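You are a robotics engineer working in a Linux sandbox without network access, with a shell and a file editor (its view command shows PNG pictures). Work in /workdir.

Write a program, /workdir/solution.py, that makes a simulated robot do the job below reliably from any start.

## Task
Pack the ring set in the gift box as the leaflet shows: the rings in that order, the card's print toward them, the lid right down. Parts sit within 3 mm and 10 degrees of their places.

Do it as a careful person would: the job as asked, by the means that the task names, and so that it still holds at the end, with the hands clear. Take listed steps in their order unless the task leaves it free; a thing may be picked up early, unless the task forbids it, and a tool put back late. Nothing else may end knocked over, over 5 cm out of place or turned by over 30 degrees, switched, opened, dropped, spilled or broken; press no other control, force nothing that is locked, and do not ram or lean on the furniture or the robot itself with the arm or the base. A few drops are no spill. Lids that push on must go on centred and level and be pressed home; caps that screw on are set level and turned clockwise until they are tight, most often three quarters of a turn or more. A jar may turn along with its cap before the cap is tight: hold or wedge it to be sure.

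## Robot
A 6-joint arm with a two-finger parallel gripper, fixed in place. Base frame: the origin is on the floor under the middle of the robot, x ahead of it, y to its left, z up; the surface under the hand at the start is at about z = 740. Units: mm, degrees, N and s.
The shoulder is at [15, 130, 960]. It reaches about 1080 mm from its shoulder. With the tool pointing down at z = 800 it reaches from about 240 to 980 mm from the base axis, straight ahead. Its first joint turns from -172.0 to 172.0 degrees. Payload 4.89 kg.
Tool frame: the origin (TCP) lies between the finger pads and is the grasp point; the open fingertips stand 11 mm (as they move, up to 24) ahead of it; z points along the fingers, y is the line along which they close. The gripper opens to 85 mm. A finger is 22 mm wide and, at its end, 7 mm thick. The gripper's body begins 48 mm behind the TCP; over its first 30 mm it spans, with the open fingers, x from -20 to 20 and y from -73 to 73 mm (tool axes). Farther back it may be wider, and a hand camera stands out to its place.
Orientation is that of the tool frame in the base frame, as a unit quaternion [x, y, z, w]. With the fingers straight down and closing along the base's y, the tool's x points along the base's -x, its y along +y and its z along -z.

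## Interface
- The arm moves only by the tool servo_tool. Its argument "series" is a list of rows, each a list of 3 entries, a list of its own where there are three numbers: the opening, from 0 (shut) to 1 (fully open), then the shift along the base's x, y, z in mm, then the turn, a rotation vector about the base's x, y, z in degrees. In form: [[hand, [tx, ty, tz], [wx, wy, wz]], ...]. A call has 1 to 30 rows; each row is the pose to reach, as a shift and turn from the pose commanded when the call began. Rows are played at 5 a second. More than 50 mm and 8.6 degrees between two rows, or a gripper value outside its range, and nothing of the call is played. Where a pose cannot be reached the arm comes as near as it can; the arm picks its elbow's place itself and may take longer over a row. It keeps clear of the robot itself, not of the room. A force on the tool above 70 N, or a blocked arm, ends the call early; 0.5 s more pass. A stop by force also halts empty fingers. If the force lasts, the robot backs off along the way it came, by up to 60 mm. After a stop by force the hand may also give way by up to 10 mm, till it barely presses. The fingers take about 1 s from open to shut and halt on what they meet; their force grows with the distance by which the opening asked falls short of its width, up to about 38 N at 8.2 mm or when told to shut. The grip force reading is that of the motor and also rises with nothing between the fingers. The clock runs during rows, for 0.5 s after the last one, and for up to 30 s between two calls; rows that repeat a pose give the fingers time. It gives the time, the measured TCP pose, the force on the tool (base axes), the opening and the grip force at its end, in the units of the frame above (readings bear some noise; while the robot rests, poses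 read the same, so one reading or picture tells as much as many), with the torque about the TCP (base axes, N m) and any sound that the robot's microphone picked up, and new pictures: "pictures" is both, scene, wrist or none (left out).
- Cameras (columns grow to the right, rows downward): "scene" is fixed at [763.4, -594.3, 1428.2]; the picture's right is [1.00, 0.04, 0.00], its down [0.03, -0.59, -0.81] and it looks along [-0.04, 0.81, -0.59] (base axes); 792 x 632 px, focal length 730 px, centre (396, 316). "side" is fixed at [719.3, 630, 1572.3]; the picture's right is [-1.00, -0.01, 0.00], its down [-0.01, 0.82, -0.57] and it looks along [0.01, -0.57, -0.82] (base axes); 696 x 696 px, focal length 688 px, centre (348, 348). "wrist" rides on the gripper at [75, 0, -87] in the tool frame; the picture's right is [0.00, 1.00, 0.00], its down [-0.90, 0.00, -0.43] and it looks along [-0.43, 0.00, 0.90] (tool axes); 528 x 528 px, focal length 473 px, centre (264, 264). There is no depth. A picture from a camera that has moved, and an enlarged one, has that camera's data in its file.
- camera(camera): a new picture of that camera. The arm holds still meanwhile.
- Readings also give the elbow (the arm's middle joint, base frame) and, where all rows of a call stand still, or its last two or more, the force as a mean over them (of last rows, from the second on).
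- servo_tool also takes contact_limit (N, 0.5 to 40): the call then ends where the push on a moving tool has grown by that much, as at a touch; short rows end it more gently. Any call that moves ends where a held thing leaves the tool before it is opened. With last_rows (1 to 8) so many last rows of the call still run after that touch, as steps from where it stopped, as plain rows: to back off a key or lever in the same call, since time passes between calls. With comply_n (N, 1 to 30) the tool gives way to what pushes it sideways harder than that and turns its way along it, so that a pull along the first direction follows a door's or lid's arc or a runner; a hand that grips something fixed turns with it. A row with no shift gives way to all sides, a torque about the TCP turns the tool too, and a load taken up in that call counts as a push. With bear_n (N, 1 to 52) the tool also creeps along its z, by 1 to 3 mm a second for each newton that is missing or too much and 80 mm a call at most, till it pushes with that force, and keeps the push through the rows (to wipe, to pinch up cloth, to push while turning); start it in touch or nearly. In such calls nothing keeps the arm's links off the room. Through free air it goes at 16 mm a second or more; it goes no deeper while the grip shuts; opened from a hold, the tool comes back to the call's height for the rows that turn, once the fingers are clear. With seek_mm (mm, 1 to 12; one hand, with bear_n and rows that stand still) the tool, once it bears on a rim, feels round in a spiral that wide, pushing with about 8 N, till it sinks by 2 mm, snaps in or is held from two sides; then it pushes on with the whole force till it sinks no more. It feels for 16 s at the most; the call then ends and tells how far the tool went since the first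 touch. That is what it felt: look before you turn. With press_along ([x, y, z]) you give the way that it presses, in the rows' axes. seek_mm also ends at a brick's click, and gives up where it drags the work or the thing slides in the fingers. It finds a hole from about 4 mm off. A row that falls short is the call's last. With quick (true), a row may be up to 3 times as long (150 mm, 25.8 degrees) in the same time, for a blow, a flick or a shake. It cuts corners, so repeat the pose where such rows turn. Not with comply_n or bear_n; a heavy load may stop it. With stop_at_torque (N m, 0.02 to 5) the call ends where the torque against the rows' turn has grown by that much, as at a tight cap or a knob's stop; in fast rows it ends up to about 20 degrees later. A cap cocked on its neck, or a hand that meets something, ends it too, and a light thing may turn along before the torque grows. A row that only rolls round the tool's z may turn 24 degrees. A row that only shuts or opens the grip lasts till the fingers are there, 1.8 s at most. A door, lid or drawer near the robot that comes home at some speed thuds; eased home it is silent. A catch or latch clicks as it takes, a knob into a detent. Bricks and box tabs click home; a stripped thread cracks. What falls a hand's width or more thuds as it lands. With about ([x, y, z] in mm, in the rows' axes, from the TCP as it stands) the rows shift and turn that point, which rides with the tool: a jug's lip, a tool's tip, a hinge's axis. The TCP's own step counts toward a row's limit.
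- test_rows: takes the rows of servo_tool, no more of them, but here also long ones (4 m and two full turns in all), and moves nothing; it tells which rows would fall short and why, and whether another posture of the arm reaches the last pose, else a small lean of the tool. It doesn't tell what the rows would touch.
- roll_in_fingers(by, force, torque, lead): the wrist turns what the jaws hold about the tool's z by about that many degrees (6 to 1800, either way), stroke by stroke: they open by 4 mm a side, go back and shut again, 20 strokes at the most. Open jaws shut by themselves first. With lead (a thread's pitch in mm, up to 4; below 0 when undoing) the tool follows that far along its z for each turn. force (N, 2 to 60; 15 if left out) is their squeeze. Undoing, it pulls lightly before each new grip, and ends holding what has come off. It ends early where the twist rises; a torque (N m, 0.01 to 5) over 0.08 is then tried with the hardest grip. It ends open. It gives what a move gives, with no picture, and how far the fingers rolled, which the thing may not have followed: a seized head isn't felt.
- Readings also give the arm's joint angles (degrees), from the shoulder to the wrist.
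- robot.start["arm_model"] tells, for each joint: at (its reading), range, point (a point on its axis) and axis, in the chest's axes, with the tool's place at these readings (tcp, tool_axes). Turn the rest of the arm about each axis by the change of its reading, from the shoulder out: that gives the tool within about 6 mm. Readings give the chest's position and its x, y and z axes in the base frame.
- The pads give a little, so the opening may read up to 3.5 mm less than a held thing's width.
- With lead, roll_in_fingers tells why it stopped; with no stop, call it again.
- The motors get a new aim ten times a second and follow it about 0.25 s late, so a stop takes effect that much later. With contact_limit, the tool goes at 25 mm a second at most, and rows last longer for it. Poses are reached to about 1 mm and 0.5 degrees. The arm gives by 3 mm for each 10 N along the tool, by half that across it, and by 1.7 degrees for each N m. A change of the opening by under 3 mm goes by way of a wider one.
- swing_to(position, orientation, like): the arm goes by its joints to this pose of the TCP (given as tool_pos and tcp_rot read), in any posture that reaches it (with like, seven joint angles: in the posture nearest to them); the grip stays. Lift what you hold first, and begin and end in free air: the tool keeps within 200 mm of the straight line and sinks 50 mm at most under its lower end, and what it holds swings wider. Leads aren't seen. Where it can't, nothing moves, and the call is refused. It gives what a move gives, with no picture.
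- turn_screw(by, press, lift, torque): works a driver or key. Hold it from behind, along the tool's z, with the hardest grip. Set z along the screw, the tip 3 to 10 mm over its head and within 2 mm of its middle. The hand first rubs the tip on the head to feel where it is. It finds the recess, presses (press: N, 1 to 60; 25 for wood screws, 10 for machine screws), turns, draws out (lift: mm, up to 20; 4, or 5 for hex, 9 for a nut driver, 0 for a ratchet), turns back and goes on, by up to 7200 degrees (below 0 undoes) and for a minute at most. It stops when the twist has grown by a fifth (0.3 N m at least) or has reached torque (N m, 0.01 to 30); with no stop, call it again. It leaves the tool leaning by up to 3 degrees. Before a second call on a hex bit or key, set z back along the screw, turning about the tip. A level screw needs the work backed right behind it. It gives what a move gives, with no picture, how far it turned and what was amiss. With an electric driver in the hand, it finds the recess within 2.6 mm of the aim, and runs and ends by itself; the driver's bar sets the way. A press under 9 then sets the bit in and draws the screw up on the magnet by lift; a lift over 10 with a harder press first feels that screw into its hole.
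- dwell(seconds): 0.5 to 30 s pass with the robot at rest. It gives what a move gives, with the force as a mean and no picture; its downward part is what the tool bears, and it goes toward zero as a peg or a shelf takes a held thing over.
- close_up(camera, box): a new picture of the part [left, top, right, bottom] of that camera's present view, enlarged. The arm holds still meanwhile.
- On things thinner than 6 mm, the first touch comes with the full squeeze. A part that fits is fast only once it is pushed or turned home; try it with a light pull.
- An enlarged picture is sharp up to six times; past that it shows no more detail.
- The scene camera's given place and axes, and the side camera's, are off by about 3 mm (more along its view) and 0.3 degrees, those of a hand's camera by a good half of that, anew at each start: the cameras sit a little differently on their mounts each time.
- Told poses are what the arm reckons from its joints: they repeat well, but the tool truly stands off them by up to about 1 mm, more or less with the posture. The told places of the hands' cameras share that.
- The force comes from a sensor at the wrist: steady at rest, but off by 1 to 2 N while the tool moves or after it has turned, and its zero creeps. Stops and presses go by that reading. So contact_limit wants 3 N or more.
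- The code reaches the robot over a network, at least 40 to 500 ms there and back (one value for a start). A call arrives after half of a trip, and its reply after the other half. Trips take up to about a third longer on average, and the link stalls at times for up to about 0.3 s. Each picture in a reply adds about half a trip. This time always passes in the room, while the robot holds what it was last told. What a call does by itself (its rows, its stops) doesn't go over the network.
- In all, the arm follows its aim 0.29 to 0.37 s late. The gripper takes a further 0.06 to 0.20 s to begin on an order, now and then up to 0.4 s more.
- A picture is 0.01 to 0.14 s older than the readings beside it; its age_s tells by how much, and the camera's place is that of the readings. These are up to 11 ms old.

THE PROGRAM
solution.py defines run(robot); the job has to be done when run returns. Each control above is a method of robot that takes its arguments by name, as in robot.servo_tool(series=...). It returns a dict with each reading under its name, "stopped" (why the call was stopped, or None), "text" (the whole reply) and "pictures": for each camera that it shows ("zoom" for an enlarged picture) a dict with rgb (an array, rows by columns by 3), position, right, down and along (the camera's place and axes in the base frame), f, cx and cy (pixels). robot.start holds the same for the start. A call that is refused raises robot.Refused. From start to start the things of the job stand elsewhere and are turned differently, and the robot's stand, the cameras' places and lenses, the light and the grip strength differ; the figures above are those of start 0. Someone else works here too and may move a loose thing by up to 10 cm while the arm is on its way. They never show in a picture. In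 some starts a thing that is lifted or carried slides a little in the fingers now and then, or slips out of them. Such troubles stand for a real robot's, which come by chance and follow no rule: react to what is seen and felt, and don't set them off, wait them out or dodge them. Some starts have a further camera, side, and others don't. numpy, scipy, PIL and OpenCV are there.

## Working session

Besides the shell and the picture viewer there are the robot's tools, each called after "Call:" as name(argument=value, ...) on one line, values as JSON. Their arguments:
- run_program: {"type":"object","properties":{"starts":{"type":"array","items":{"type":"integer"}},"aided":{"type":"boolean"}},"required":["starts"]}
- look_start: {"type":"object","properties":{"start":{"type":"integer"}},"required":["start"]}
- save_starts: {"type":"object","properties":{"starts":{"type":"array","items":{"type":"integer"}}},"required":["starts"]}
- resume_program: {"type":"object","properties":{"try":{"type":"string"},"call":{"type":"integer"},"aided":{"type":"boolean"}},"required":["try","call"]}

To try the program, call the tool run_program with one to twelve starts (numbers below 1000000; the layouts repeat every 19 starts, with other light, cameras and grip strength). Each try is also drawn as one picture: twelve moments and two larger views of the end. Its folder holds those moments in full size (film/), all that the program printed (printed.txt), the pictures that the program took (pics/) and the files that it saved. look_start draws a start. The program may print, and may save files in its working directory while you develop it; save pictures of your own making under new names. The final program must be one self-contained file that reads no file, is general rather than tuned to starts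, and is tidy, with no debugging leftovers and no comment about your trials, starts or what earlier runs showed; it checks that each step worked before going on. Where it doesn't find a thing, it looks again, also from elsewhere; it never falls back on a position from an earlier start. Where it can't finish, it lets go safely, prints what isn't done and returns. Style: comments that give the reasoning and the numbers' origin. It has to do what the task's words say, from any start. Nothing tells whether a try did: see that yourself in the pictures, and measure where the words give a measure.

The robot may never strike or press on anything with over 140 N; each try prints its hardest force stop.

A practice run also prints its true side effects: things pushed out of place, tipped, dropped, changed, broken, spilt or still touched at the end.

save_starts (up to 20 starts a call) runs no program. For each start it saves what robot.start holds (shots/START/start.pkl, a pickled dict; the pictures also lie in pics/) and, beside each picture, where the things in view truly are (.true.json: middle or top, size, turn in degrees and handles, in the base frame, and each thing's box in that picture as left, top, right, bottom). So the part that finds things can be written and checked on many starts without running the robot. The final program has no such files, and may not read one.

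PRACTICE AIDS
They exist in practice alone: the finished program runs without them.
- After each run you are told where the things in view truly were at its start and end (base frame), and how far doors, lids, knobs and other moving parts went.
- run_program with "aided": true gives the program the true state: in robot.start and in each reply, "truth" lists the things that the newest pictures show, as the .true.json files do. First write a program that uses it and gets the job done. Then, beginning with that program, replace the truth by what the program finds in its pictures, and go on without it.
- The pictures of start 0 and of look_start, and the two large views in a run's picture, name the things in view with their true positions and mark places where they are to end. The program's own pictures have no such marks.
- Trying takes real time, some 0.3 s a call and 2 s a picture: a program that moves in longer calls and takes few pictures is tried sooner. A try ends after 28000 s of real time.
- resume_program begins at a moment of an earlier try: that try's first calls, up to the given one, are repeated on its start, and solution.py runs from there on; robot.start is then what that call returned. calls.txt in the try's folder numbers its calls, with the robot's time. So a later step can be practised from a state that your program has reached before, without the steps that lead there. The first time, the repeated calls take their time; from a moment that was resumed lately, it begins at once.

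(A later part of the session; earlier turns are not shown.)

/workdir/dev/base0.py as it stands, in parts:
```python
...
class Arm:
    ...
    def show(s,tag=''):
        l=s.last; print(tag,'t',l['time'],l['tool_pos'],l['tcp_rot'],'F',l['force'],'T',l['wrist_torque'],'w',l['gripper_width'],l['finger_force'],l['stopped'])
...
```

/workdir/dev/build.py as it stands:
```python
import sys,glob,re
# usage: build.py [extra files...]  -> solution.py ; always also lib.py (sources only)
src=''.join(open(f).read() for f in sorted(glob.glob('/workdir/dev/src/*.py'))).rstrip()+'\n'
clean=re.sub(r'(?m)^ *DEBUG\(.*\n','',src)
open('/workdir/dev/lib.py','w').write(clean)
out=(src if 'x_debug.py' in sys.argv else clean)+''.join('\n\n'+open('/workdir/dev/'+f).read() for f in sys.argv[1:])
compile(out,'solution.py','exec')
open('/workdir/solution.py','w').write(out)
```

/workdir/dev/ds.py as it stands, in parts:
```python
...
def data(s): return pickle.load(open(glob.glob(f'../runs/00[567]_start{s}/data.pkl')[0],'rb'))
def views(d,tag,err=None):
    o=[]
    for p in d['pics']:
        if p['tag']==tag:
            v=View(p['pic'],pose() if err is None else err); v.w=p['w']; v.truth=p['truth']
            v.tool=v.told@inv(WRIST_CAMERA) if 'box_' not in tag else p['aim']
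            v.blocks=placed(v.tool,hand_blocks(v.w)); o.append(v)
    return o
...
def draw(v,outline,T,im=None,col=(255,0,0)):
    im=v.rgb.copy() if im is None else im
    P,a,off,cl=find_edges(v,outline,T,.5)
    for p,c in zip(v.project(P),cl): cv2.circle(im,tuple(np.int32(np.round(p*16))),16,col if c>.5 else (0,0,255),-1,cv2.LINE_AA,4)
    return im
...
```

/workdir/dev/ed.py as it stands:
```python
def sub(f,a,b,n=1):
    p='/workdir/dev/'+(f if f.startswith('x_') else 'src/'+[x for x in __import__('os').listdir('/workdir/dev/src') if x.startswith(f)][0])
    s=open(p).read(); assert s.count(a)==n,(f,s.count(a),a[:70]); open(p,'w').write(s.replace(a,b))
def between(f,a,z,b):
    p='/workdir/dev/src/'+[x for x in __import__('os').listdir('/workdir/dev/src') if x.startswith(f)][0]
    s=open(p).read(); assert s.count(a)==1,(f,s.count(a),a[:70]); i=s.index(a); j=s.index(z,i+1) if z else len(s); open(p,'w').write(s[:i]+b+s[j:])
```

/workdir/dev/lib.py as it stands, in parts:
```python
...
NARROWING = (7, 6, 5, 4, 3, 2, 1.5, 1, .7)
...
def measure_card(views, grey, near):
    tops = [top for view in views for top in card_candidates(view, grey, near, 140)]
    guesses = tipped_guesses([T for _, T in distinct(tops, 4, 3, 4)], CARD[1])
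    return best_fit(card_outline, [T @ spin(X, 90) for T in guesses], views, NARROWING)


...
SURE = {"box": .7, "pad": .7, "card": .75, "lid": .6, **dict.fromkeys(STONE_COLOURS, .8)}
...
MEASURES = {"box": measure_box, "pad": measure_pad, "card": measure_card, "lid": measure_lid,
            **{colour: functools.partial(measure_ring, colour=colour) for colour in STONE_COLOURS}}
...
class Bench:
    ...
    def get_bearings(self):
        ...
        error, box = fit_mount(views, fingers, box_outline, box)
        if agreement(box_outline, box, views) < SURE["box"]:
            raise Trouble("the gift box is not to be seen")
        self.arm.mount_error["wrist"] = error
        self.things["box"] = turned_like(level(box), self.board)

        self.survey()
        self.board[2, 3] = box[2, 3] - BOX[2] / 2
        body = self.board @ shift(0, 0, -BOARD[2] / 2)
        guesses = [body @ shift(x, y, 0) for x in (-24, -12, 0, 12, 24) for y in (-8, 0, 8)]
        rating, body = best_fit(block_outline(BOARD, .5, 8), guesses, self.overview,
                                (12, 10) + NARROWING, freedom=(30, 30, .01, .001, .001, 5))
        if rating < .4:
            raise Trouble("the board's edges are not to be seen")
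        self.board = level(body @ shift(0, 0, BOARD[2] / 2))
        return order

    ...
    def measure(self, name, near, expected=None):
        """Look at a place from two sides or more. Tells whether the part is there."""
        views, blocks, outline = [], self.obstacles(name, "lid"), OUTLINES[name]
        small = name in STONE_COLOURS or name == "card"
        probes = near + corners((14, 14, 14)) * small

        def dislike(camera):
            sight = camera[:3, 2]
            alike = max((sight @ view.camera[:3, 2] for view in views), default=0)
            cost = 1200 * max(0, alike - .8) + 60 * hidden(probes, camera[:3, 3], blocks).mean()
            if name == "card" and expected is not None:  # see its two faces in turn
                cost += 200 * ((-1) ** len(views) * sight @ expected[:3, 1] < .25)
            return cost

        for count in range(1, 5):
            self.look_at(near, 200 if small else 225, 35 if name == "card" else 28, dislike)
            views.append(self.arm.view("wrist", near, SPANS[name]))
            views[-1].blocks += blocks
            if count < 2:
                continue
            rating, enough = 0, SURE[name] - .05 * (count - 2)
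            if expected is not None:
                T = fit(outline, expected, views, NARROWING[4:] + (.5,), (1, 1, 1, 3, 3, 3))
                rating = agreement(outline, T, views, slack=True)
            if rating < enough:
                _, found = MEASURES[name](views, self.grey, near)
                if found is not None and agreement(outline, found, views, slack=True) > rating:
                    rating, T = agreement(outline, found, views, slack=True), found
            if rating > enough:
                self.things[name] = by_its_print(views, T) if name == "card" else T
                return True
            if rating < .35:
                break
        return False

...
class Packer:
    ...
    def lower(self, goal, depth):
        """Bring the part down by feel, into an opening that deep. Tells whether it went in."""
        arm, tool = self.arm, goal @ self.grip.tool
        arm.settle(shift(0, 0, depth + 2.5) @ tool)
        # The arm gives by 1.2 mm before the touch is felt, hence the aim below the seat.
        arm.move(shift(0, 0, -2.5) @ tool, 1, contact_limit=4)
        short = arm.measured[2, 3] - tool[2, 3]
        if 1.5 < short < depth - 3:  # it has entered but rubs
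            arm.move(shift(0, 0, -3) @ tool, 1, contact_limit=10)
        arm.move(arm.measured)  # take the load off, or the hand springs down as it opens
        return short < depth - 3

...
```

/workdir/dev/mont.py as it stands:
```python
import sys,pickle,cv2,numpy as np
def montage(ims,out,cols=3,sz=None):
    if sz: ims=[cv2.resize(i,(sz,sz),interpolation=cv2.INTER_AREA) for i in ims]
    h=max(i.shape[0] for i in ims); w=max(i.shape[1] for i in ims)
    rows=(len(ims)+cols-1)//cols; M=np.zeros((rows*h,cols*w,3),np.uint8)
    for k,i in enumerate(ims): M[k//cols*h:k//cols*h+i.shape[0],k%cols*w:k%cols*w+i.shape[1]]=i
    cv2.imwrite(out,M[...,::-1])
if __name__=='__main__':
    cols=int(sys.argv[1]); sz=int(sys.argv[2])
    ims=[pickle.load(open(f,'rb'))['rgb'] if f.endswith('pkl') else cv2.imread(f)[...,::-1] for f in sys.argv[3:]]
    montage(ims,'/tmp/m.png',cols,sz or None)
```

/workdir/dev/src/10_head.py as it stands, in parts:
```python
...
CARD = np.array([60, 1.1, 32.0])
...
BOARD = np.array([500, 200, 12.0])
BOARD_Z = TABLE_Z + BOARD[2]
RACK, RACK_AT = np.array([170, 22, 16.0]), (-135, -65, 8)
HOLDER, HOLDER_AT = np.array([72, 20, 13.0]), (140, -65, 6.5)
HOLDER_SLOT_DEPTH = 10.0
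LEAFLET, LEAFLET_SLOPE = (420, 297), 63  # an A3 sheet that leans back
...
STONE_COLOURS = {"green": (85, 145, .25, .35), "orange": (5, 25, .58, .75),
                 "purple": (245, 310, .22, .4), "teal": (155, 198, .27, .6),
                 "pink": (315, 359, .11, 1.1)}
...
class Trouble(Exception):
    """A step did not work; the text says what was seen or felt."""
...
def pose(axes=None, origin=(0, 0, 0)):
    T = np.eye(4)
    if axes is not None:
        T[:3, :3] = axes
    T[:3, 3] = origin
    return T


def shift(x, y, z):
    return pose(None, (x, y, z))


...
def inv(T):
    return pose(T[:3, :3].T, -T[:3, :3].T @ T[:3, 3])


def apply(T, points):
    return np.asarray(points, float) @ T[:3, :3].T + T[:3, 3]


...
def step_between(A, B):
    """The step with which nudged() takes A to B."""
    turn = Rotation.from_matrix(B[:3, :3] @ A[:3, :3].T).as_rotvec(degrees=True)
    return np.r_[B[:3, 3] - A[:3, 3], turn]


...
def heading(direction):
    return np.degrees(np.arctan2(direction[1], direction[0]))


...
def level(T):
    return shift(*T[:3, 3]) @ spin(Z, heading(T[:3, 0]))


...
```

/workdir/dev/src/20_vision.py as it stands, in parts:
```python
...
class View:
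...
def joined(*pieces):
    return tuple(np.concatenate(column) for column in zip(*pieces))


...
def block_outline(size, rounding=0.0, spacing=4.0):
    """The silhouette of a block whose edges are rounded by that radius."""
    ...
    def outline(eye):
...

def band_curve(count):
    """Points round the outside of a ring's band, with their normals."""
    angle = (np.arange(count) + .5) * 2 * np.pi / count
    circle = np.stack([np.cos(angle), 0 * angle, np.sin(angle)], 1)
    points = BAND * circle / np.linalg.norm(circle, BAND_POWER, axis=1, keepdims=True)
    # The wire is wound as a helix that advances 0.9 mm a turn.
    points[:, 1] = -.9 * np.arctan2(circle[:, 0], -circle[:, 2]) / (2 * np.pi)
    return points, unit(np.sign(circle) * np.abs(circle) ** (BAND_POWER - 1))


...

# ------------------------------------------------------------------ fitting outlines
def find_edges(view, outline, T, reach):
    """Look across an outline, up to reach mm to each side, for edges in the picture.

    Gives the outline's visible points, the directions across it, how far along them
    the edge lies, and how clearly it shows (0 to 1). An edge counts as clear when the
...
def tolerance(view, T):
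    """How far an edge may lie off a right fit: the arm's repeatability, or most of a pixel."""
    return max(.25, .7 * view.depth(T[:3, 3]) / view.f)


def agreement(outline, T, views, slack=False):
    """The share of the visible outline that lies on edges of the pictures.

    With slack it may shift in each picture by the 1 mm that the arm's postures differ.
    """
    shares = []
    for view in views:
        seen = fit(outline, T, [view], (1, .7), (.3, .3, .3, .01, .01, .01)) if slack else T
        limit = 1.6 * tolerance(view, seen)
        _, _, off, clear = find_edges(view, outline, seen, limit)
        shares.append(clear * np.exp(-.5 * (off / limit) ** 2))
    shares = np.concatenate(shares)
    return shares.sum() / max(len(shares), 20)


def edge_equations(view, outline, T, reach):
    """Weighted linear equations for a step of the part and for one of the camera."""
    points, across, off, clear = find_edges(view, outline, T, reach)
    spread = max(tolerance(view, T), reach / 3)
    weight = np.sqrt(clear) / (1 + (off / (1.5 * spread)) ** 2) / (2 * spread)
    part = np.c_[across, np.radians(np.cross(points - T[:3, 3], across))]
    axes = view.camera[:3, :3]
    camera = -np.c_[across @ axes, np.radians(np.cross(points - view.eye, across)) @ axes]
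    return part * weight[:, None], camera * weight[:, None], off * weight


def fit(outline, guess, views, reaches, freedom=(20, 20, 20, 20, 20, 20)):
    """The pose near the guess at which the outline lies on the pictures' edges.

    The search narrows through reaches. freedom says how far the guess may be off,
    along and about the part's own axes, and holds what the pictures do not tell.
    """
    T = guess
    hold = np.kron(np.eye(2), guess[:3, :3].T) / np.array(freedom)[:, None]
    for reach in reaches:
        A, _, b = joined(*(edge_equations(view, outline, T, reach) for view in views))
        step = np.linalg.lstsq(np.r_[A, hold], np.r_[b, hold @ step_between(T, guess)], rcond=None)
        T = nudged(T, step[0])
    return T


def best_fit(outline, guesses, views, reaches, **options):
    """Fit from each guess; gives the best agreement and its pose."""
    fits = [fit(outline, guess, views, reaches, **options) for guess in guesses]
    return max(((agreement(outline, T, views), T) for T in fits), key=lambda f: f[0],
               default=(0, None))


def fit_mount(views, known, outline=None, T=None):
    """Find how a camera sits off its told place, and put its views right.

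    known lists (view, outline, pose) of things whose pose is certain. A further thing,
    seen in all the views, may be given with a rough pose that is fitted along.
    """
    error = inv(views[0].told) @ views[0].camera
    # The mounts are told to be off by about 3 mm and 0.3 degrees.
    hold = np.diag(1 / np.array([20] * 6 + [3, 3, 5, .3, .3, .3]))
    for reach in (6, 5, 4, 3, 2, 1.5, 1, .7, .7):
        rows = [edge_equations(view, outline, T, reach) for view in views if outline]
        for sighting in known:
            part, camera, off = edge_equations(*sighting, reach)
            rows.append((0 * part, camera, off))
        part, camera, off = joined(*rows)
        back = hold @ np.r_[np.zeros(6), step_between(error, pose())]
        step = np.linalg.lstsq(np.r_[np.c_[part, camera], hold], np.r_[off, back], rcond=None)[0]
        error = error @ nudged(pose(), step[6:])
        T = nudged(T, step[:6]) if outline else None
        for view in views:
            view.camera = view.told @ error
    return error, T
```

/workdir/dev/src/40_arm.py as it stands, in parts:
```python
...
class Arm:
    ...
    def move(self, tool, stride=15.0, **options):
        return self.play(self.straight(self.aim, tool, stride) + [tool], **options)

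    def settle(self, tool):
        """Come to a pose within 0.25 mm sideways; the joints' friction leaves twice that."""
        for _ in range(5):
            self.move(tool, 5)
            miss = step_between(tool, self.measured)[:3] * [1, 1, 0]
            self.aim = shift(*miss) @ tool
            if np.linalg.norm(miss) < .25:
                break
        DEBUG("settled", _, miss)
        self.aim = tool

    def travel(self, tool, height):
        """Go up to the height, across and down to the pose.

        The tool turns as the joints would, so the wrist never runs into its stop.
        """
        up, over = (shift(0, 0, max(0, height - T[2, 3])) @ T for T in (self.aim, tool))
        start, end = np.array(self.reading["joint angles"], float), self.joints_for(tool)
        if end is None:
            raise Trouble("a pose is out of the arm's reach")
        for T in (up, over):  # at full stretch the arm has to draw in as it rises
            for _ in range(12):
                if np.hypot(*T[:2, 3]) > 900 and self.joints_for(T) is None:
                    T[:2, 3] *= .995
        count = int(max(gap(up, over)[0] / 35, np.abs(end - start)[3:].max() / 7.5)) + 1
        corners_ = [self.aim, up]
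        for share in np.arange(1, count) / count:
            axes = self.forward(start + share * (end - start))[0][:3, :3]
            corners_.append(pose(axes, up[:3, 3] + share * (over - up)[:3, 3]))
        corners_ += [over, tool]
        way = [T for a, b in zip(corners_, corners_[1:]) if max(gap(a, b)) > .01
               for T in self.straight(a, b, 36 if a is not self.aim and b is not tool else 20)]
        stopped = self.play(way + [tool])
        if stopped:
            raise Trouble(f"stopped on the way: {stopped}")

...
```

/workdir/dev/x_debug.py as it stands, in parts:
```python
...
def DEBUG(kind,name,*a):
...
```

```bash
cd /workdir/runs/010_start23; grep -v -e fixed printed.txt | sed 's/ w [0-9.]* [0-9.]* F.*//' | cut -c1-190 | head -150
```

```text
The leaflet's order: green, orange, purple, teal
[32 46s] stock pink
[36 53s] measure pink #1 0.85/2 at [592.1 130.7 772. ] yaw -45.2 tilt 0.3 TRUE [591.0, 132.0, 772.0] -45.0 0
[36 53s] stock pad
[40 60s] measure pad #2 0.98/2 at [449.7 214.8 757.3] yaw -22.2 tilt 7.2 TRUE [448.0, 215.0, 757.0] -22.0 7
[40 60s] stock green
[44 67s] measure green #3 0.93/2 at [688.4 157.8 765.8] yaw 116.0 tilt 0.5 TRUE [687.0, 158.0, 766.0] -65.0 0
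[44 67s] stock orange
[48 73s] measure orange #4 0.94/2 at [581.6 203.7 765.5] yaw 148.7 tilt 0.4 TRUE [581.0, 204.0, 766.0] 149.0 0
[48 73s] stock purple
[52 79s] measure purple #5 0.93/2 at [637.6 114.7 765.3] yaw -14.7 tilt 0.8 TRUE [637.0, 116.0, 766.0] -15.0 0
[52 79s] stock teal
[56 86s] measure teal #6 0.96/2 at [549.8 277.9 753.9] yaw 119.9 tilt 0.3 TRUE [549.0, 279.0, 754.0] 120.0 0
[56 86s] stock card
[60 94s] expect card #7 0.36/2 at [789.4 -63.3 769.5] yaw -45.1 tilt 2.8 TRUE [786.0, -63.0, 771.0] -45.0 0 d [-1.47 -1.13 -1.6   2.75 -0.34 -0.11]
[60 94s] measure card #8 0.67/2 at [794.4 -82.9 732.8] yaw 135.0 tilt 78.0 TRUE [786.0, -63.0, 771.0] -45.0 0
[63 102s] expect card #9 0.45/3 at [790.6 -63.3 769. ] yaw -45.1 tilt 4.5 TRUE [786.0, -63.0, 771.0] -45.0 0 d [-0.65 -0.27 -2.15  4.44 -0.3  -0.07]
[63 102s] measure card #10 0.52/3 at [786.5 -55.4 754.6] yaw 134.2 tilt 88.5 TRUE [786.0, -63.0, 771.0] -45.0 0
[66 113s] expect card #11 0.40/4 at [789.5 -63.2 771.2] yaw -45.5 tilt 5.9 TRUE [786.0, -63.0, 771.0] -45.0 0 d [-1.49 -0.94  0.11  5.31 -2.63 -0.4 ]
[66 113s] measure card #12 0.43/4 at [794.  -63.3 755.1] yaw 135.0 tilt 88.9 TRUE [786.0, -63.0, 771.0] -45.0 0
[70 127s] measure card #13 0.88/2 at [465.2 218.4 751.2] yaw 157.7 tilt 87.7 TRUE [786.0, -63.0, 771.0] -45.0 0
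[70 127s] stock lid
[74 141s] measure lid #14 0.86/2 at [878.4  -6.8 771. ] yaw 135.0 tilt 0.1 TRUE [878.0, -6.0, 770.0] -45.0 0
[78 150s] expect pad #15 0.95/2 at [449.3 214.9 757.3] yaw -22.3 tilt 7.2 TRUE [448.0, 215.0, 757.0] -22.0 7 d [-0.39 -0.09  0.07 -0.23 -0.03 -0.02]
[78 150s] home pad [-295.5  -146.77   -9.8     1.58   -7.12   22.72]
[78 150s] plan pad 13 w 48.0 spare 16 cost 0 slants 7 0 goal [761.97 109.67 767.12]
[81 154s] last pad #16 0.06/1 at [449.3 215.  757.3] yaw -22.3 tilt 7.2 TRUE [468.0, 268.0, 751.0] -45.0 0 d [ 0.02  0.14  0.01 -0.    0.   -0.  ]
Trying again: the pad is no longer where it was.
[88 164s] stock pad
[92 172s] expect pad #17 0.04/2 at [449.1 215.1 757.1] yaw -21.6 tilt 6.8 TRUE [468.0, 268.0, 751.0] -45.0 0 d [-0.22  0.16 -0.21 -0.44  0.41  0.62]
[92 172s] measure pad #18 0.95/2 at [469.7 267.5 751.2] yaw -45.3 tilt 0.5 TRUE [468.0, 268.0, 751.0] -45.0 0
[92 172s] stock card
[96 179s] expect card #19 0.03/2 at [465.2 218.3 751.2] yaw -21.9 tilt 88.1 TRUE [786.0, -63.0, 771.0] -45.0 0 d [-0.01  0.06 -0.09 -0.27 -0.38 -0.01]
[96 179s] measure card #20 0.20/2 at [514.9 252.4 742.5] yaw 20.3 tilt 91.4 TRUE [786.0, -63.0, 771.0] -45.0 0
[100 188s] measure card #21 0.16/2 at [458.9 289.  749.9] yaw 123.4 tilt 87.8 TRUE [786.0, -63.0, 771.0] -45.0 0
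[104 195s] measure card #22 0.18/2 at [478.9 276.6 747. ] yaw 130.5 tilt 90.2 TRUE [786.0, -63.0, 771.0] -45.0 0
[115 219s] measure card #23 0.90/2 at [466.8 283.1 744.8] yaw 131.4 tilt 100.9 TRUE [786.0, -63.0, 771.0] -45.0 0
[119 225s] expect pad #24 0.94/2 at [469.6 267.5 750.8] yaw -45.2 tilt 0.3 TRUE [468.0, 268.0, 751.0] -45.0 0 d [-0.03 -0.07 -0.43 -0.2   0.02  0.06]
[119 225s] home pad [-318.29  -95.18  -16.32    0.23   -0.13   -0.19]
[119 225s] plan pad 11 w 48.0 spare 16 cost 0 slants 0 0 goal [761.97 109.67 767.12]
[122 229s] last pad #25 0.94/1 at [469.6 267.8 750.8] yaw -45.2 tilt 0.3 TRUE [468.0, 268.0, 751.0] -45.0 0 d [-0.22  0.17  0.02 -0.   -0.   -0.  ]
[125 235s] gripped pad
[129 240s] target box #26 0.79/1 at [761.8 109.8 760.1] yaw -45.0 tilt 0.0 TRUE [761.0, 110.0, 760.0] -45.0 0 d [-0.2  -0.05 -0.    0.    0.    0.  ]
[131 240s] held pad #27 0.94/3 at [762.3 110.5 788.6] yaw -45.5 tilt 0.5 TRUE [761.0, 111.0, 789.0] -45.0 0 d [-0.56 -0.02  0.15  0.17 -0.14  0.02]
[136 247s] settled 4 [-0.19  0.31  0.  ]
   [137] NOTE stopped in row 19: the force on the tool changed by as much as was ask {}
[137 252s] lowered pad [-0.09  0.31  0.52 -0.1   0.08 -0.  ]
[145 263s] expect pad #28 0.97/2 at [761.9 109.9 766.6] yaw -44.9 tilt 0.3 TRUE [761.0, 111.0, 767.0] -45.0 0 d [ 0.25  0.1  -1.03  0.39 -0.19  0.09]
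[145 263s] home pad [-0.23  0.15 -0.51  0.27 -0.2   0.09]
The pad is in its place.
[153 280s] stock card
[157 288s] expect card #29 0.01/2 at [466.9 283.1 744.9] yaw 131.5 tilt 100.8 TRUE [786.0, -63.0, 771.0] -45.0 0 d [-0.04  0.11  0.09 -0.04  0.04 -0.12]
[157 288s] measure card #30 0.13/2 at [533.6 314.7 747.7] yaw 122.3 tilt 100.5 TRUE [786.0, -63.0, 771.0] -45.0 0
[161 299s] measure card #31 0.21/2 at [789.1  90.9 748.6] yaw 133.6 tilt 88.7 TRUE [786.0, -63.0, 771.0] -45.0 0
[165 305s] measure card #32 0.16/2 at [772.3 108.9 746.8] yaw 11.3 tilt 90.5 TRUE [786.0, -63.0, 771.0] -45.0 0
[175 323s] measure card #33 0.10/2 at [735.6 103.6 746. ] yaw 123.8 tilt 89.8 TRUE [786.0, -63.0, 771.0] -45.0 0
[179 330s] measure card #34 1.00/2 at [766.2  81.6 745.7] yaw 135.8 tilt 100.6 TRUE [786.0, -63.0, 771.0] -45.0 0
[183 337s] expect green #35 0.93/2 at [688.5 157.7 765.6] yaw 115.7 tilt 0.1 TRUE [687.0, 158.0, 766.0] -65.0 0 d [-0.15 -0.02 -0.2   0.09  0.35 -0.3 ]
[183 337s] home green [ 47.44  10.99 -14.6   -0.08  -0.12 -19.35]
[183 337s] plan green 2 w 11 spare 9 cost 0 slants 0 0 goal [729.82 131.98 777.01]
[186 342s] last green #36 0.86/1 at [688.2 157.7 765.6] yaw 115.7 tilt 0.1 TRUE [687.0, 158.0, 766.0] -65.0 0 d [ 0.1   0.27 -0.01 -0.    0.    0.  ]
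[189 348s] gripped green
[193 352s] target pad #37 0.96/1 at [762.1 109.6 766.6] yaw -44.9 tilt 0.3 TRUE [761.0, 111.0, 767.0] -45.0 0 d [ 0.33 -0.12  0.01  0.   -0.   -0.02]
[195 352s] held green #38 0.75/3 at [729.8 131.8 800.9] yaw 134.7 tilt 0.4 TRUE [729.0, 133.0, 801.0] -45.0 0 d [ 0.46 -0.07  0.03 -0.55  0.19 -0.47]
[196 356s] settled 0 [0.04 0.04 0.  ]
   [197] NOTE stopped in row 18: the force on the tool changed by as much as was ask {}
[197 360s] lowered green [-0.06  0.24  0.51  0.16  0.14  0.17]
[205 372s] expect green #39 0.85/2 at [729.8 132.  780.6] yaw 134.9 tilt 0.2 TRUE [729.0, 133.0, 781.0] -45.0 0 d [ 0.02  0.03 -0.16  0.02  0.43 -0.34]
[205 372s] home green [ 0.02  0.    0.36  0.01  0.22 -0.19]
The green ring is in its place.
[213 388s] stock card
[217 395s] expect card #40 0.00/2 at [766.2  81.6 745.7] yaw -44.2 tilt 100.5 TRUE [786.0, -63.0, 771.0] -45.0 0 d [-0.02  0.05 -0.02  0.11 -0.01 -0.01]
[217 395s] measure card #41 0.46/2 at [797.3  74.  744.9] yaw 133.5 tilt 91.8 TRUE [786.0, -63.0, 771.0] -45.0 0
[219 400s] expect card #42 0.00/3 at [766.2  81.6 745.7] yaw -44.2 tilt 100.5 TRUE [786.0, -63.0, 771.0] -45.0 0 d [-0.02  0.05 -0.02  0.11 -0.01 -0.01]
[219 400s] measure card #43 0.59/3 at [802.9  86.  751.6] yaw 138.0 tilt 77.6 TRUE [786.0, -63.0, 771.0] -45.0 0
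[221 405s] expect card #44 0.00/4 at [766.2  81.6 745.7] yaw -44.2 tilt 100.5 TRUE [786.0, -63.0, 771.0] -45.0 0 d [-0.02  0.05 -0.02  0.11 -0.01 -0.01]
[221 405s] measure card #45 0.29/4 at [805.1  87.  751. ] yaw 141.7 tilt 71.7 TRUE [786.0, -63.0, 771.0] -45.0 0
[225 415s] measure card #46 0.00/2 at [764.1  83.8 747.4] yaw 144.0 tilt 90.0 TRUE [786.0, -63.0, 771.0] -45.0 0
[229 421s] measure card #47 0.06/2 at [710.2  85.9 745.9] yaw 135.3 tilt 82.2 TRUE [786.0, -63.0, 771.0] -45.0 0
[240 445s] measure card #48 0.25/2 at [748.6  97.9 747.4] yaw 129.9 tilt 79.0 TRUE [786.0, -63.0, 771.0] -45.0 0
[244 452s] measure card #49 0.92/2 at [617.5  97.2 747.1] yaw 135.0 tilt 89.9 TRUE [786.0, -63.0, 771.0] -45.0 0
[248 459s] expect orange #50 0.96/2 at [581.5 203.9 765.9] yaw 148.5 tilt 0.4 TRUE [581.0, 204.0, 766.0] 149.0 0 d [ 0.2  -0.09  0.4  -0.07  0.75 -0.13]
[248 459s] home orange [181.34  53.78 -14.28  -0.19   0.3   13.45]
[248 459s] plan orange 2 w 11 spare 9 cost 0 slants 0 0 goal [747.88 113.97 777.01]
[251 464s] last orange #51 0.84/1 at [581.4 203.6 765.9] yaw 148.5 tilt 0.4 TRUE [581.0, 204.0, 766.0] 149.0 0 d [-0.09  0.3   0.02  0.   -0.    0.01]
[254 469s] gripped orange
[258 474s] target pad #52 0.97/1 at [762.3 110.  766.6] yaw -44.9 tilt 0.3 TRUE [761.0, 111.0, 767.0] -45.0 0 d [ 0.25  0.34  0.01 -0.    0.   -0.01]
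[260 474s] held orange #53 0.77/3 at [748.3 113.6 801.2] yaw 134.9 tilt 0.3 TRUE [747.0, 114.0, 801.0] 135.0 1 d [-0.21  0.28 -0.    0.25  0.02 -0.19]
[263 480s] settled 2 [ 0.18 -0.15 -0.  ]
   [264] NOTE stopped in row 18: the force on the tool changed by as much as was ask {}
[264 484s] lowered orange [ 0.08 -0.25  0.3   0.09 -0.07 -0.18]
[272 496s] expect orange #54 0.82/2 at [748.3 113.6 780.9] yaw 134.4 tilt 0.3 TRUE [747.0, 114.0, 781.0] 134.0 0 d [-0.09  0.22  0.35 -0.13  0.09 -0.5 ]
[272 496s] home orange [-0.56 -0.06  0.66 -0.24  0.08 -0.69]
The orange ring is in its place.
[280 513s] stock card
[284 520s] expect card #55 0.01/2 at [617.7  97.4 747.3] yaw 134.9 tilt 89.6 TRUE [786.0, -63.0, 771.0] -45.0 0 d [-0.07 -0.2  -0.23  0.45  0.06  0.09]
[284 520s] measure card #56 0.68/2 at [629.2  98.6 751.8] yaw 135.0 tilt 82.3 TRUE [786.0, -63.0, 771.0] -45.0 0
[287 528s] expect card #57 0.01/3 at [617.7  97.3 747.3] yaw 135.0 tilt 89.8 TRUE [786.0, -63.0, 771.0] -45.0 0 d [-0.08 -0.15 -0.14  0.33  0.   -0.17]
[287 528s] measure card #58 0.64/3 at [629.4  98.8 750.7] yaw 134.7 tilt 85.2 TRUE [786.0, -63.0, 771.0] -45.0 0
[289 534s] expect card #59 0.01/4 at [617.7  97.3 747.3] yaw 135.0 tilt 89.8 TRUE [786.0, -63.0, 771.0] -45.0 0 d [-0.08 -0.15 -0.14  0.33  0.   -0.17]
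[289 534s] measure card #60 0.48/4 at [597.2 102.  749.7] yaw 135.0 tilt 79.2 TRUE [786.0, -63.0, 771.0] -45.0 0
[293 545s] measure card #61 0.99/2 at [782.   74.2 747.7] yaw 135.2 tilt 90.1 TRUE [786.0, -63.0, 771.0] -45.0 0
[297 552s] expect purple #62 0.91/2 at [637.7 115.2 766. ] yaw -15.1 tilt 0.1 TRUE [637.0, 116.0, 766.0] -15.0 0 d [-0.14  0.42  0.66  0.32  0.78 -0.49]
[297 552s] home purple [-104.4   -76.99  -14.26   -0.09    0.04   29.78]
[297 552s] plan purple 6 w 11 spare 9 cost 0 slants 0 0 goal [765.94  95.97 777.01]
[300 558s] last purple #63 0.85/1 at [637.6 115.  766. ] yaw -15.1 tilt 0.1 TRUE [637.0, 116.0, 766.0] -15.0 0 d [-0.02 -0.23 -0.    0.   -0.    0.  ]
[303 563s] gripped purple
[307 567s] target pad #64 0.93/1 at [762.  109.8 766.6] yaw -45.0 tilt 0.3 TRUE [761.0, 110.0, 767.0] -45.0 0 d [ 0.19 -0.02  0.01  0.    0.   -0.03]
[309 567s] held purple #65 0.74/3 at [766.   96.7 801.5] yaw -45.5 tilt 1.0 TRUE [765.0, 97.0, 801.0] -46.0 2 d [-0.74 -0.1   0.21 -0.26  0.93 -0.65]
[314 576s] settled 4 [0.39 0.46 0.  ]
   [315] NOTE stopped in row 18: the force on the tool changed by as much as was ask {}
[315 580s] lowered purple [ 0.39  0.36  0.47 -0.16  0.23 -0.01]
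[323 592s] expect purple #66 0.83/2 at [766.   95.9 780.6] yaw -45.1 tilt 0.2 TRUE [765.0, 97.0, 781.0] -45.0 0 d [-0.14 -0.35 -0.08  0.39  0.09 -0.14]
[323 592s] home purple [ 0.03  0.    0.4   0.12  0.14 -0.19]
The purple ring is in its place.
[331 609s] stock card
[335 616s] expect card #67 0.41/2 at [782.9  75.2 748.3] yaw 135.7 tilt 91.7 TRUE [786.0, -63.0, 771.0] -45.0 0 d [0.04 0.62 1.37 1.53 0.45 0.06]
[335 616s] measure card #68 0.53/2 at [816.2  78.5 749.1] yaw 39.4 tilt 83.0 TRUE [786.0, -63.0, 771.0] -45.0 0
[337 621s] expect card #69 0.41/3 at [782.9  75.2 748.3] yaw 135.7 tilt 91.7 TRUE [786.0, -63.0, 771.0] -45.0 0 d [0.04 0.62 1.37 1.53 0.45 0.06]
[337 621s] measure card #70 0.70/3 at [779.7  83.4 750.4] yaw 140.8 tilt 98.7 TRUE [786.0, -63.0, 771.0] -45.0 0
[341 629s] expect teal #71 0.96/2 at [549.8 278.1 754.1] yaw 119.9 tilt 0.2 TRUE [549.0, 279.0, 754.0] 120.0 0 d [ 0.12 -0.06  0.2   0.15 -0.33  0.09]
[341 629s] home teal [307.11  23.64 -26.09  -0.08  -0.15 -15.14]
[341 629s] plan teal 2 w 11 spare 9 cost 0 slants 0 0 goal [783.99  77.96 777.01]
[344 634s] last teal #72 0.85/1 at [549.5 277.9 754.1] yaw 119.9 tilt 0.2 TRUE [549.0, 279.0, 754.0] 120.0 0 d [ 0.07  0.37 -0.01  0.    0.    0.01]
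[347 639s] gripped teal
[351 644s] target pad #73 0.88/1 at [762.1 109.8 766.6] yaw -45.0 tilt 0.3 TRUE [761.0, 110.0, 767.0] -45.0 0 d [ 0.23  0.03  0.01  0.    0.   -0.05]
[353 644s] held teal #74 0.86/3 at [783.9  78.5 801.3] yaw 134.4 tilt 3.3 TRUE [783.0, 79.0, 801.0] 134.0 3 d [ 0.03 -0.85 -0.05 -3.29 -0.36 -0.53]
[356 646s] target pad #75 0.86/1 at [762.1 109.7 766.6] yaw -45.0 tilt 0.3 TRUE [761.0, 110.0, 767.0] -45.0 0 d [ 0.3   0.02  0.01  0.    0.   -0.05]
[358 646s] held teal #76 0.83/3 at [784.5  78.1 801.5] yaw 134.7 tilt 0.3 TRUE [783.0, 79.0, 801.0] 135.0 1 d [-0.15  0.03 -0.26 -0.35 -0.29 -0.27]
[359 649s] settled 0 [ 0.06  0.16 -0.  ]
   [360] NOTE stopped in row 18: the force on the tool changed by as much as was ask {}
[360 653s] lowered teal [ 0.36 -0.24  0.39  0.05  0.26  0.12]
[368 664s] expect teal #77 0.84/2 at [784.4  77.7 780.5] yaw 135.3 tilt 0.3 TRUE [783.0, 78.0, 781.0] 135.0 0 d [ 0.18 -0.11 -0.12 -0.03 -0.06  0.1 ]
[368 664s] home teal [-0.42 -0.09  0.28  0.12 -0.29  0.17]
The teal ring is in its place.
[376 681s] stock card
[380 688s] expect card #78 0.78/2 at [779.6  83.9 750.7] yaw 140.1 tilt 98.7 TRUE [786.0, -63.0, 771.0] -45.0 0 d [ 0.25  0.43  0.3   0.23 -0.57  0.41]
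[384 693s] expect card #79 0.00/2 at [779.6  83.9 750.7] yaw -39.9 tilt 98.7 TRUE [786.0, -63.0, 771.0] -45.0 0 d [0. 0. 0. 0. 0. 0.]
[384 693s] measure card #80 1.00/2 at [765.7  90.9 748.7] yaw 135.4 tilt 79.0 TRUE [786.0, -63.0, 771.0] -45.0 0
[384 693s] home card [  16.18  -26.73  -32.88   -1.7  -113.67 -137.91]
[384 693s] plan card inf
[384 693s] plan card inf
[384 693s] plan card inf
Trying again: the fingers have no room at the card.
[395 716s] expect card #81 0.71/2 at [765.9  91.6 747.7] yaw 134.8 tilt 76.1 TRUE [786.0, -63.0, 771.0] -45.0 0 d [ 0.33 -1.13  0.4  -2.91 -0.1  -2.03]
[395 716s] measure card #82 0.71/2 at [778.5 110.4 745.8] yaw 84.9 tilt 79.3 TRUE [786.0, -63.0, 771.0] -45.0 0
[397 720s] expect card #83 0.71/3 at [765.9  91.6 747.7] yaw 134.8 tilt 76.1 TRUE [786.0, -63.0, 771.0] -45.0 0 d [ 0.33 -1.13  0.4  -2.91 -0.1  -2.03]
[397 720s] home card [ 15.82 -26.13 -33.9   -0.15 110.7  141.45]
[397 720s] plan card inf
[397 720s] plan card inf
```

```bash
cd /workdir/dev; cat t_find.py | head -40; cat > t2.py <<'EOF'
from ds import *
d=data(23); e=CAL[23]; e=e if not isinstance(e,tuple) else e[0]
S=views(d,'survey',e); print(len(S), d.keys())
B=d['board']
ims=[]
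for v in S[:3]:
    im=draw(v,block_outline(BOARD,.5,8),B@shift(0,0,-6)); draw(v,block_outline(HOLDER,0,3),B@shift(*HOLDER_AT),im); draw(v,block_outline(RACK,0,3),B@shift(*RACK_AT),im); ims.append(cv2.resize(im,None,fx=1.5,fy=1.5))
montage(ims,'/tmp/m.png',2)
EOF
python3 t2.py
```

```text
from ds import *
what=sys.argv[1]; SS=[int(a) for a in sys.argv[2:]] or range(19,38); ims=[]
def cmp(T,t,off=0,per=180):
    if T is None: return 'NONE'
    c=apply(T,[0,0,off]); return '%4.1f y%4.1f t%4.1f'%(np.linalg.norm(c-t['centre']),(heading(T[:3,0])-t['yaw']+per/2)%per-per/2,tilt(T)-t['tilt'])
for s in SS:
    d=data(s); S=views(d,'survey',CAL[s]); B=d['board']; t0=time.time(); o=[]
    grey=np.median(S[1].flattened(S[1].rgb,B,(300,180),3).reshape(-1,3),0); TR=d['pics'][-1]['truth']
    if what=='board':
        for st in (d['start'],pickle.load(open(f'../shots/{s-19}/start.pkl','rb'))):
          for c in ('scene','side'):
            if c in st['pictures']:
                r,T=board_candidates(View(st['pictures'][c],pose()))[0]; o.append('%s %.2f %3.0f %2.0f'%(c,r,*gap(turned_like(T,B),B)))
        v=views(d,'leaflet',CAL[s])[0]; Lf=find_leaflet(v,grey,B); t=TR['ring set leaflet']
        o.append(str((apply(inv(shift(*t['centre'])@spin(Z,t['yaw'])),Lf[:3,3]).round().tolist(),round(heading(Lf[:3,0])-t['yaw']),''.join(c[0] for c in read_leaflet(v,grey,Lf) or []))))
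    if what=='ring':
        for n in ('green','orange','purple','teal'):
            V=views(d,n,CAL[s]); t=TR[n+' stone ring']; a,T=measure_ring(V,grey,np.array(t['centre']),n); o.append('%.2f %s(%3d)'%(a,cmp(T,t,3.2),t['tilt']))
            if a<.7: ims+=[draw(v,ring_outline,T) if T is not None else v.rgb for v in V]
    if what=='big':
        for n,f,ol,per in (('ring pad',measure_pad,pad_outline,360),('clear lid',measure_lid,lid_outline,180),('box',measure_box,box_outline,180)):
            V=views(d,n,CAL[s]); t=TR[n.replace('box','blue gift box')]; a,T=f(V,grey,np.array(t['centre'])); o.append('%.2f %s(%3d)'%(a,cmp(T,t,0,per),t['tilt']))
            if a<.6: ims+=[draw(v,ol,T) for v in V]
    if what=='rough':
        for n,f in (('ring pad',pad_candidates),('clear lid',lid_candidates)):
            c=distinct([c for v in S for c in f(v,grey,v.at_height(v.centre,760),520)],3,25,999)
            o.append(' '.join('%.2f:%3d'%(r,np.linalg.norm(T[:2,3]-TR[n]['centre'][:2])) for r,T in c))
        for n in STONE_COLOURS:
            t=TR[n+' stone ring']; c=sorted([(-a,np.linalg.norm(v.at_height(p,762)[:2]-t['centre'][:2])) for v in S for a,p in stone_sightings(v,grey,n)])
            o.append('%3d/%3d'%(max([-a for a,e in c if e<25],default=0),max([-a for a,e in c if e>=25],default=0)))
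    print(s,' | '.join(o),'%.0fs'%(time.time()-t0))
if ims: montage(ims[:12],'/tmp/m.png',4,396)
3 dict_keys(['start', 'pics', 'board'])
```

View /tmp/m.png

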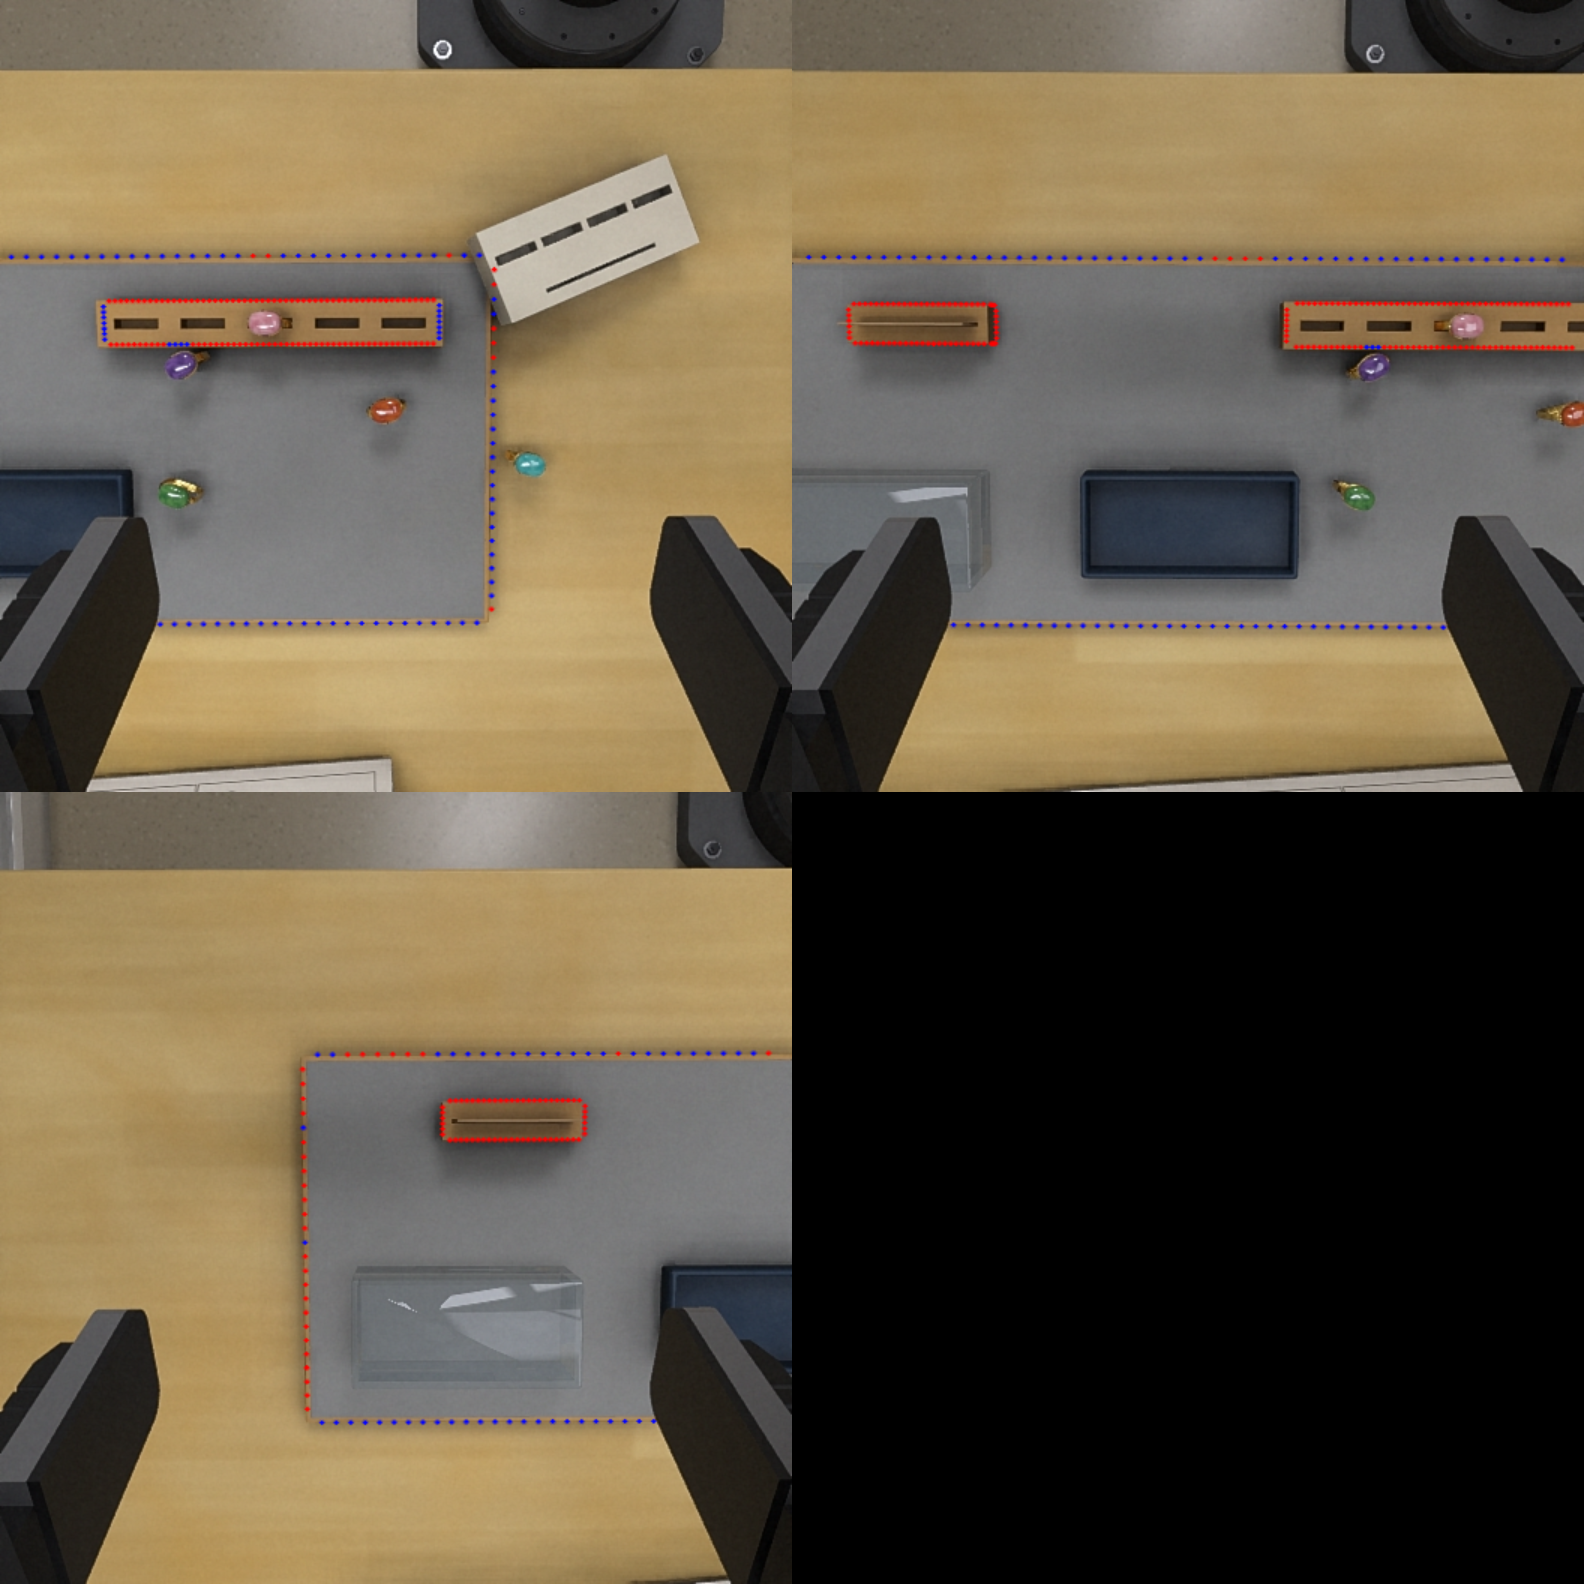

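```bash
cd /workdir/dev; cat > t2.py <<'EOF'
from ds import *
D=[(data(s),CAL[s]) for s in (20,23,26,29,33)]
SV=[(views(d,'survey',e)+views(d,'green',e)+views(d,'purple',e)+views(d,'care card',e)+views(d,'boxF',e),d['board']) for d,e in D]
def sc(size,at,sp=3,fz=.3):
    o=block_outline(size,0,sp); return np.mean([best_fit(o,[B@shift(*at)],S,(2,1.5,1),freedom=(3,3,fz,.01,.01,.3))[0] for S,B in SV])
for a in (492,493,494,495,496): print(a,round(sc((a,a-300,.2),(0,0,0),8),3))
for L in (172,174,176):
  for W in (22,23,24): print(L,W,[round(sc((L,W,H),(-135,-65,H/2)),3) for H in (14,15,16,17)])
for L in (70,72,74): print(L,[round(sc((L,20,H),(140,-65,H/2)),3) for H in (11,12,13,14,15)])
EOF
python3 t2.py
```

```text
492 0.567
493 0.765
494 0.815
495 0.69
496 0.496
172 22 [np.float64(0.465), np.float64(0.47), np.float64(0.483), np.float64(0.505)]
172 23 [np.float64(0.69), np.float64(0.712), np.float64(0.728), np.float64(0.742)]
172 24 [np.float64(0.844), np.float64(0.843), np.float64(0.843), np.float64(0.842)]
174 22 [np.float64(0.481), np.float64(0.485), np.float64(0.499), np.float64(0.524)]
174 23 [np.float64(0.703), np.float64(0.735), np.float64(0.748), np.float64(0.757)]
174 24 [np.float64(0.859), np.float64(0.867), np.float64(0.866), np.float64(0.862)]
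176 22 [np.float64(0.502), np.float64(0.512), np.float64(0.519), np.float64(0.529)]
176 23 [np.float64(0.724), np.float64(0.752), np.float64(0.765), np.float64(0.771)]
176 24 [np.float64(0.881), np.float64(0.885), np.float64(0.879), np.float64(0.871)]
70 [np.float64(0.574), np.float64(0.593), np.float64(0.636), np.float64(0.691), np.float64(0.689)]
72 [np.float64(0.633), np.float64(0.663), np.float64(0.675), np.float64(0.685), np.float64(0.663)]
74 [np.float64(0.563), np.float64(0.575), np.float64(0.629), np.float64(0.664), np.float64(0.65)]
```

```bash
cd /workdir/dev; sed -i '/^for a in/,$d' t2.py; cat >> t2.py <<'EOF'
for L in (175,176,177,178):
  for W in (24,25): print(L,W,[float(round(sc((L,W,H),(-135,-65,H/2)),3)) for H in (14,15,16)])
for W in (19,20,21): print(W,[float(round(sc((72,W,H),(140,-65,H/2)),3)) for H in (13,14,15)])
V=dbg('../runs/008_start4/d058.pkl'); C=V[2]
for H in (12,13,14,15):
  for L in (70,71,72):
    for v in V[3]: v.blocks=[(C,CARD)]
    r,T=best_fit(block_outline((L,20,H),0,2),[level(C)@shift(0,0,-19+H/2)],V[3],(2,1.5,1,.7,.5),freedom=(3,3,3,.01,.01,1)); print(H,L,round(r,2),T[2,3]-H/2)
EOF
python3 t2.py
```

```text
175 24 [0.874, 0.884, 0.882]
175 25 [0.754, 0.752, 0.731]
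176 24 [0.881, 0.885, 0.879]
176 25 [0.758, 0.753, 0.727]
177 24 [0.88, 0.878, 0.867]
177 25 [0.755, 0.74, 0.716]
178 24 [0.865, 0.863, 0.853]
178 25 [0.738, 0.725, 0.703]
19 [0.613, 0.614, 0.628]
20 [0.675, 0.685, 0.663]
21 [0.625, 0.591, 0.593]
12 70 0.8 752.5006916286943
12 71 0.86 752.5152530672951
12 72 0.93 752.4971846515294
13 70 0.69 752.3515901034084
13 71 0.84 752.1523264605909
13 72 0.83 752.113613852507
14 70 0.55 752.438651659736
14 71 0.63 752.1692346577828
14 72 0.62 752.5371052457706
15 70 0.53 752.4993149716147
15 71 0.6 752.4671286900623
15 72 0.62 752.5561301222574
```

```bash
cd /workdir/dev; cat > e3.py <<'EOF'
from ed import *
sub('10','RACK, RACK_AT = np.array([170, 22, 16.0]), (-135, -65, 8)','MAT = (494, 194, .2)\nRACK, RACK_AT = np.array([176, 24, 15.0]), (-135, -65, 7.5)')
sub('10','np.array([72, 20, 13.0]), (140, -65, 6.5)','np.array([72, 20, 12.0]), (140, -65, 6)')
sub('10','HOLDER_SLOT_DEPTH = 10.0','HOLDER_SLOT_DEPTH = 9.0')
sub('20','''def band_curve(''','''def board_outline(eye):
    """The board is wood on wood; its grey mat, the rack and the holder show far better."""
    pieces = []
    for size, at in ((MAT, np.zeros(3)), (RACK, RACK_AT), (HOLDER, HOLDER_AT)):
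        points, along, outward = block_outline(size, 0, 6)(eye - at)
        pieces.append((points + at, along, outward))
    return joined(*pieces)


def band_curve(''')
between('20','def agreement(','def edge_equations','''def agreement(outline, T, views, least=.15, slack=False):
    """The share of the visible outline that lies on edges of the pictures.

    If less than the share `least` of it is visible, the lack counts against it. With
    slack it may shift in each picture by the 1 mm that the arm's postures differ.
    """
    shares, whole = [], 0
    for view in views:
        seen = fit(outline, T, [view], (1, .7), (.3, .3, .3, .01, .01, .01)) if slack else T
        limit = 1.6 * tolerance(view, seen)
        _, _, off, clear = find_edges(view, outline, seen, limit)
        shares.extend(clear * np.exp(-.5 * (off / limit) ** 2))
        whole += len(outline(apply(inv(seen), view.eye))[0])
    return sum(shares) / max(len(shares), least * whole)


''')
between('20','def best_fit(','def fit_mount','''def best_fit(outline, guesses, views, reaches, freedom=FREE, least=.15):
    """Fit from each guess; gives the best agreement and its pose."""
    fits = [fit(outline, guess, views, reaches, freedom) for guess in guesses]
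    return max(((agreement(outline, T, views, least), T) for T in fits),
               key=lambda rated: rated[0], default=(0, None))


''')
sub('20','freedom=(20, 20, 20, 20, 20, 20)):','freedom=FREE):')
sub('20','''fitting outlines
''','''fitting outlines
FREE = (20, 20, 20, 20, 20, 20)


''')
sub('30','for T in guesses], views, NARROWING)','for T in guesses], views, NARROWING, least=.8)')
between('50','        body = self.board @','        return order','''        guesses = [self.board @ shift(x, y, 0) for x in range(-24, 25, 8) for y in (-8, 0, 8)]
        rating, board = best_fit(board_outline, guesses, self.overview, (12, 10) + NARROWING,
                                 (30, 30, .01, .001, .001, 5))
        DEBUG("board", rating, board[:3, 3], heading(board[:3, 0]))
        if rating < .4:
            raise Trouble("the board's edges are not to be seen")
        self.board = level(board)
''')
between('50','            rating, enough = 0','            if rating > enough','''            rating, enough = 0, SURE[name] - .05 * (count - 2)
            rate = functools.partial(agreement, outline, views=views, least=least, slack=True)
            if expected is not None:
                T = fit(outline, expected, views, NARROWING[4:] + (.5,), (1, 1, 1, 3, 3, 3))
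                rating = rate(T)
                DEBUG("expect", name, rating, T, views, expected)
            if rating < enough:
                _, found = MEASURES[name](views, self.grey, near)
                if found is not None and rate(found) > rating:
                    rating, T = rate(found), found
                DEBUG("measure", name, rating, found, views)
''')
sub('50','''        probes = near''','''        # A ring is known by its stone's colour, even if a slot hides most of it.
        least = .15 if name in STONE_COLOURS else .5
        probes = near''')
between('40','    def settle(','    def travel(','''    def settle(self, tool, narrow):
        """Come to a pose within 0.2 mm in one direction; joint friction leaves up to 0.7."""
        for _ in range(5):
            self.move(tool, 5)
            miss = step_between(tool, self.measured)[:3] * [1, 1, 0]
            if abs(miss @ narrow) < .2 and np.linalg.norm(miss) < .45:
                break
            self.aim = shift(*.7 * miss) @ tool
        DEBUG("settled", _, miss)
        self.aim = tool

''')
sub('60','arm.settle(shift(0, 0, depth + 2.5) @ tool)','arm.settle(shift(0, 0, depth + 2.5) @ tool, goal[:3, 1])')
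EOF
python3 e3.py; python3 build.py x_debug.py
cat > show.sh <<'EOF'
#!/bin/bash
# show.sh rundir [pattern]
grep -v -e '] fixed' /workdir/runs/$1/printed.txt | grep -E "${2:-.}" | cut -c1-200
EOF
chmod +x show.sh
```

```text
(no output)
```

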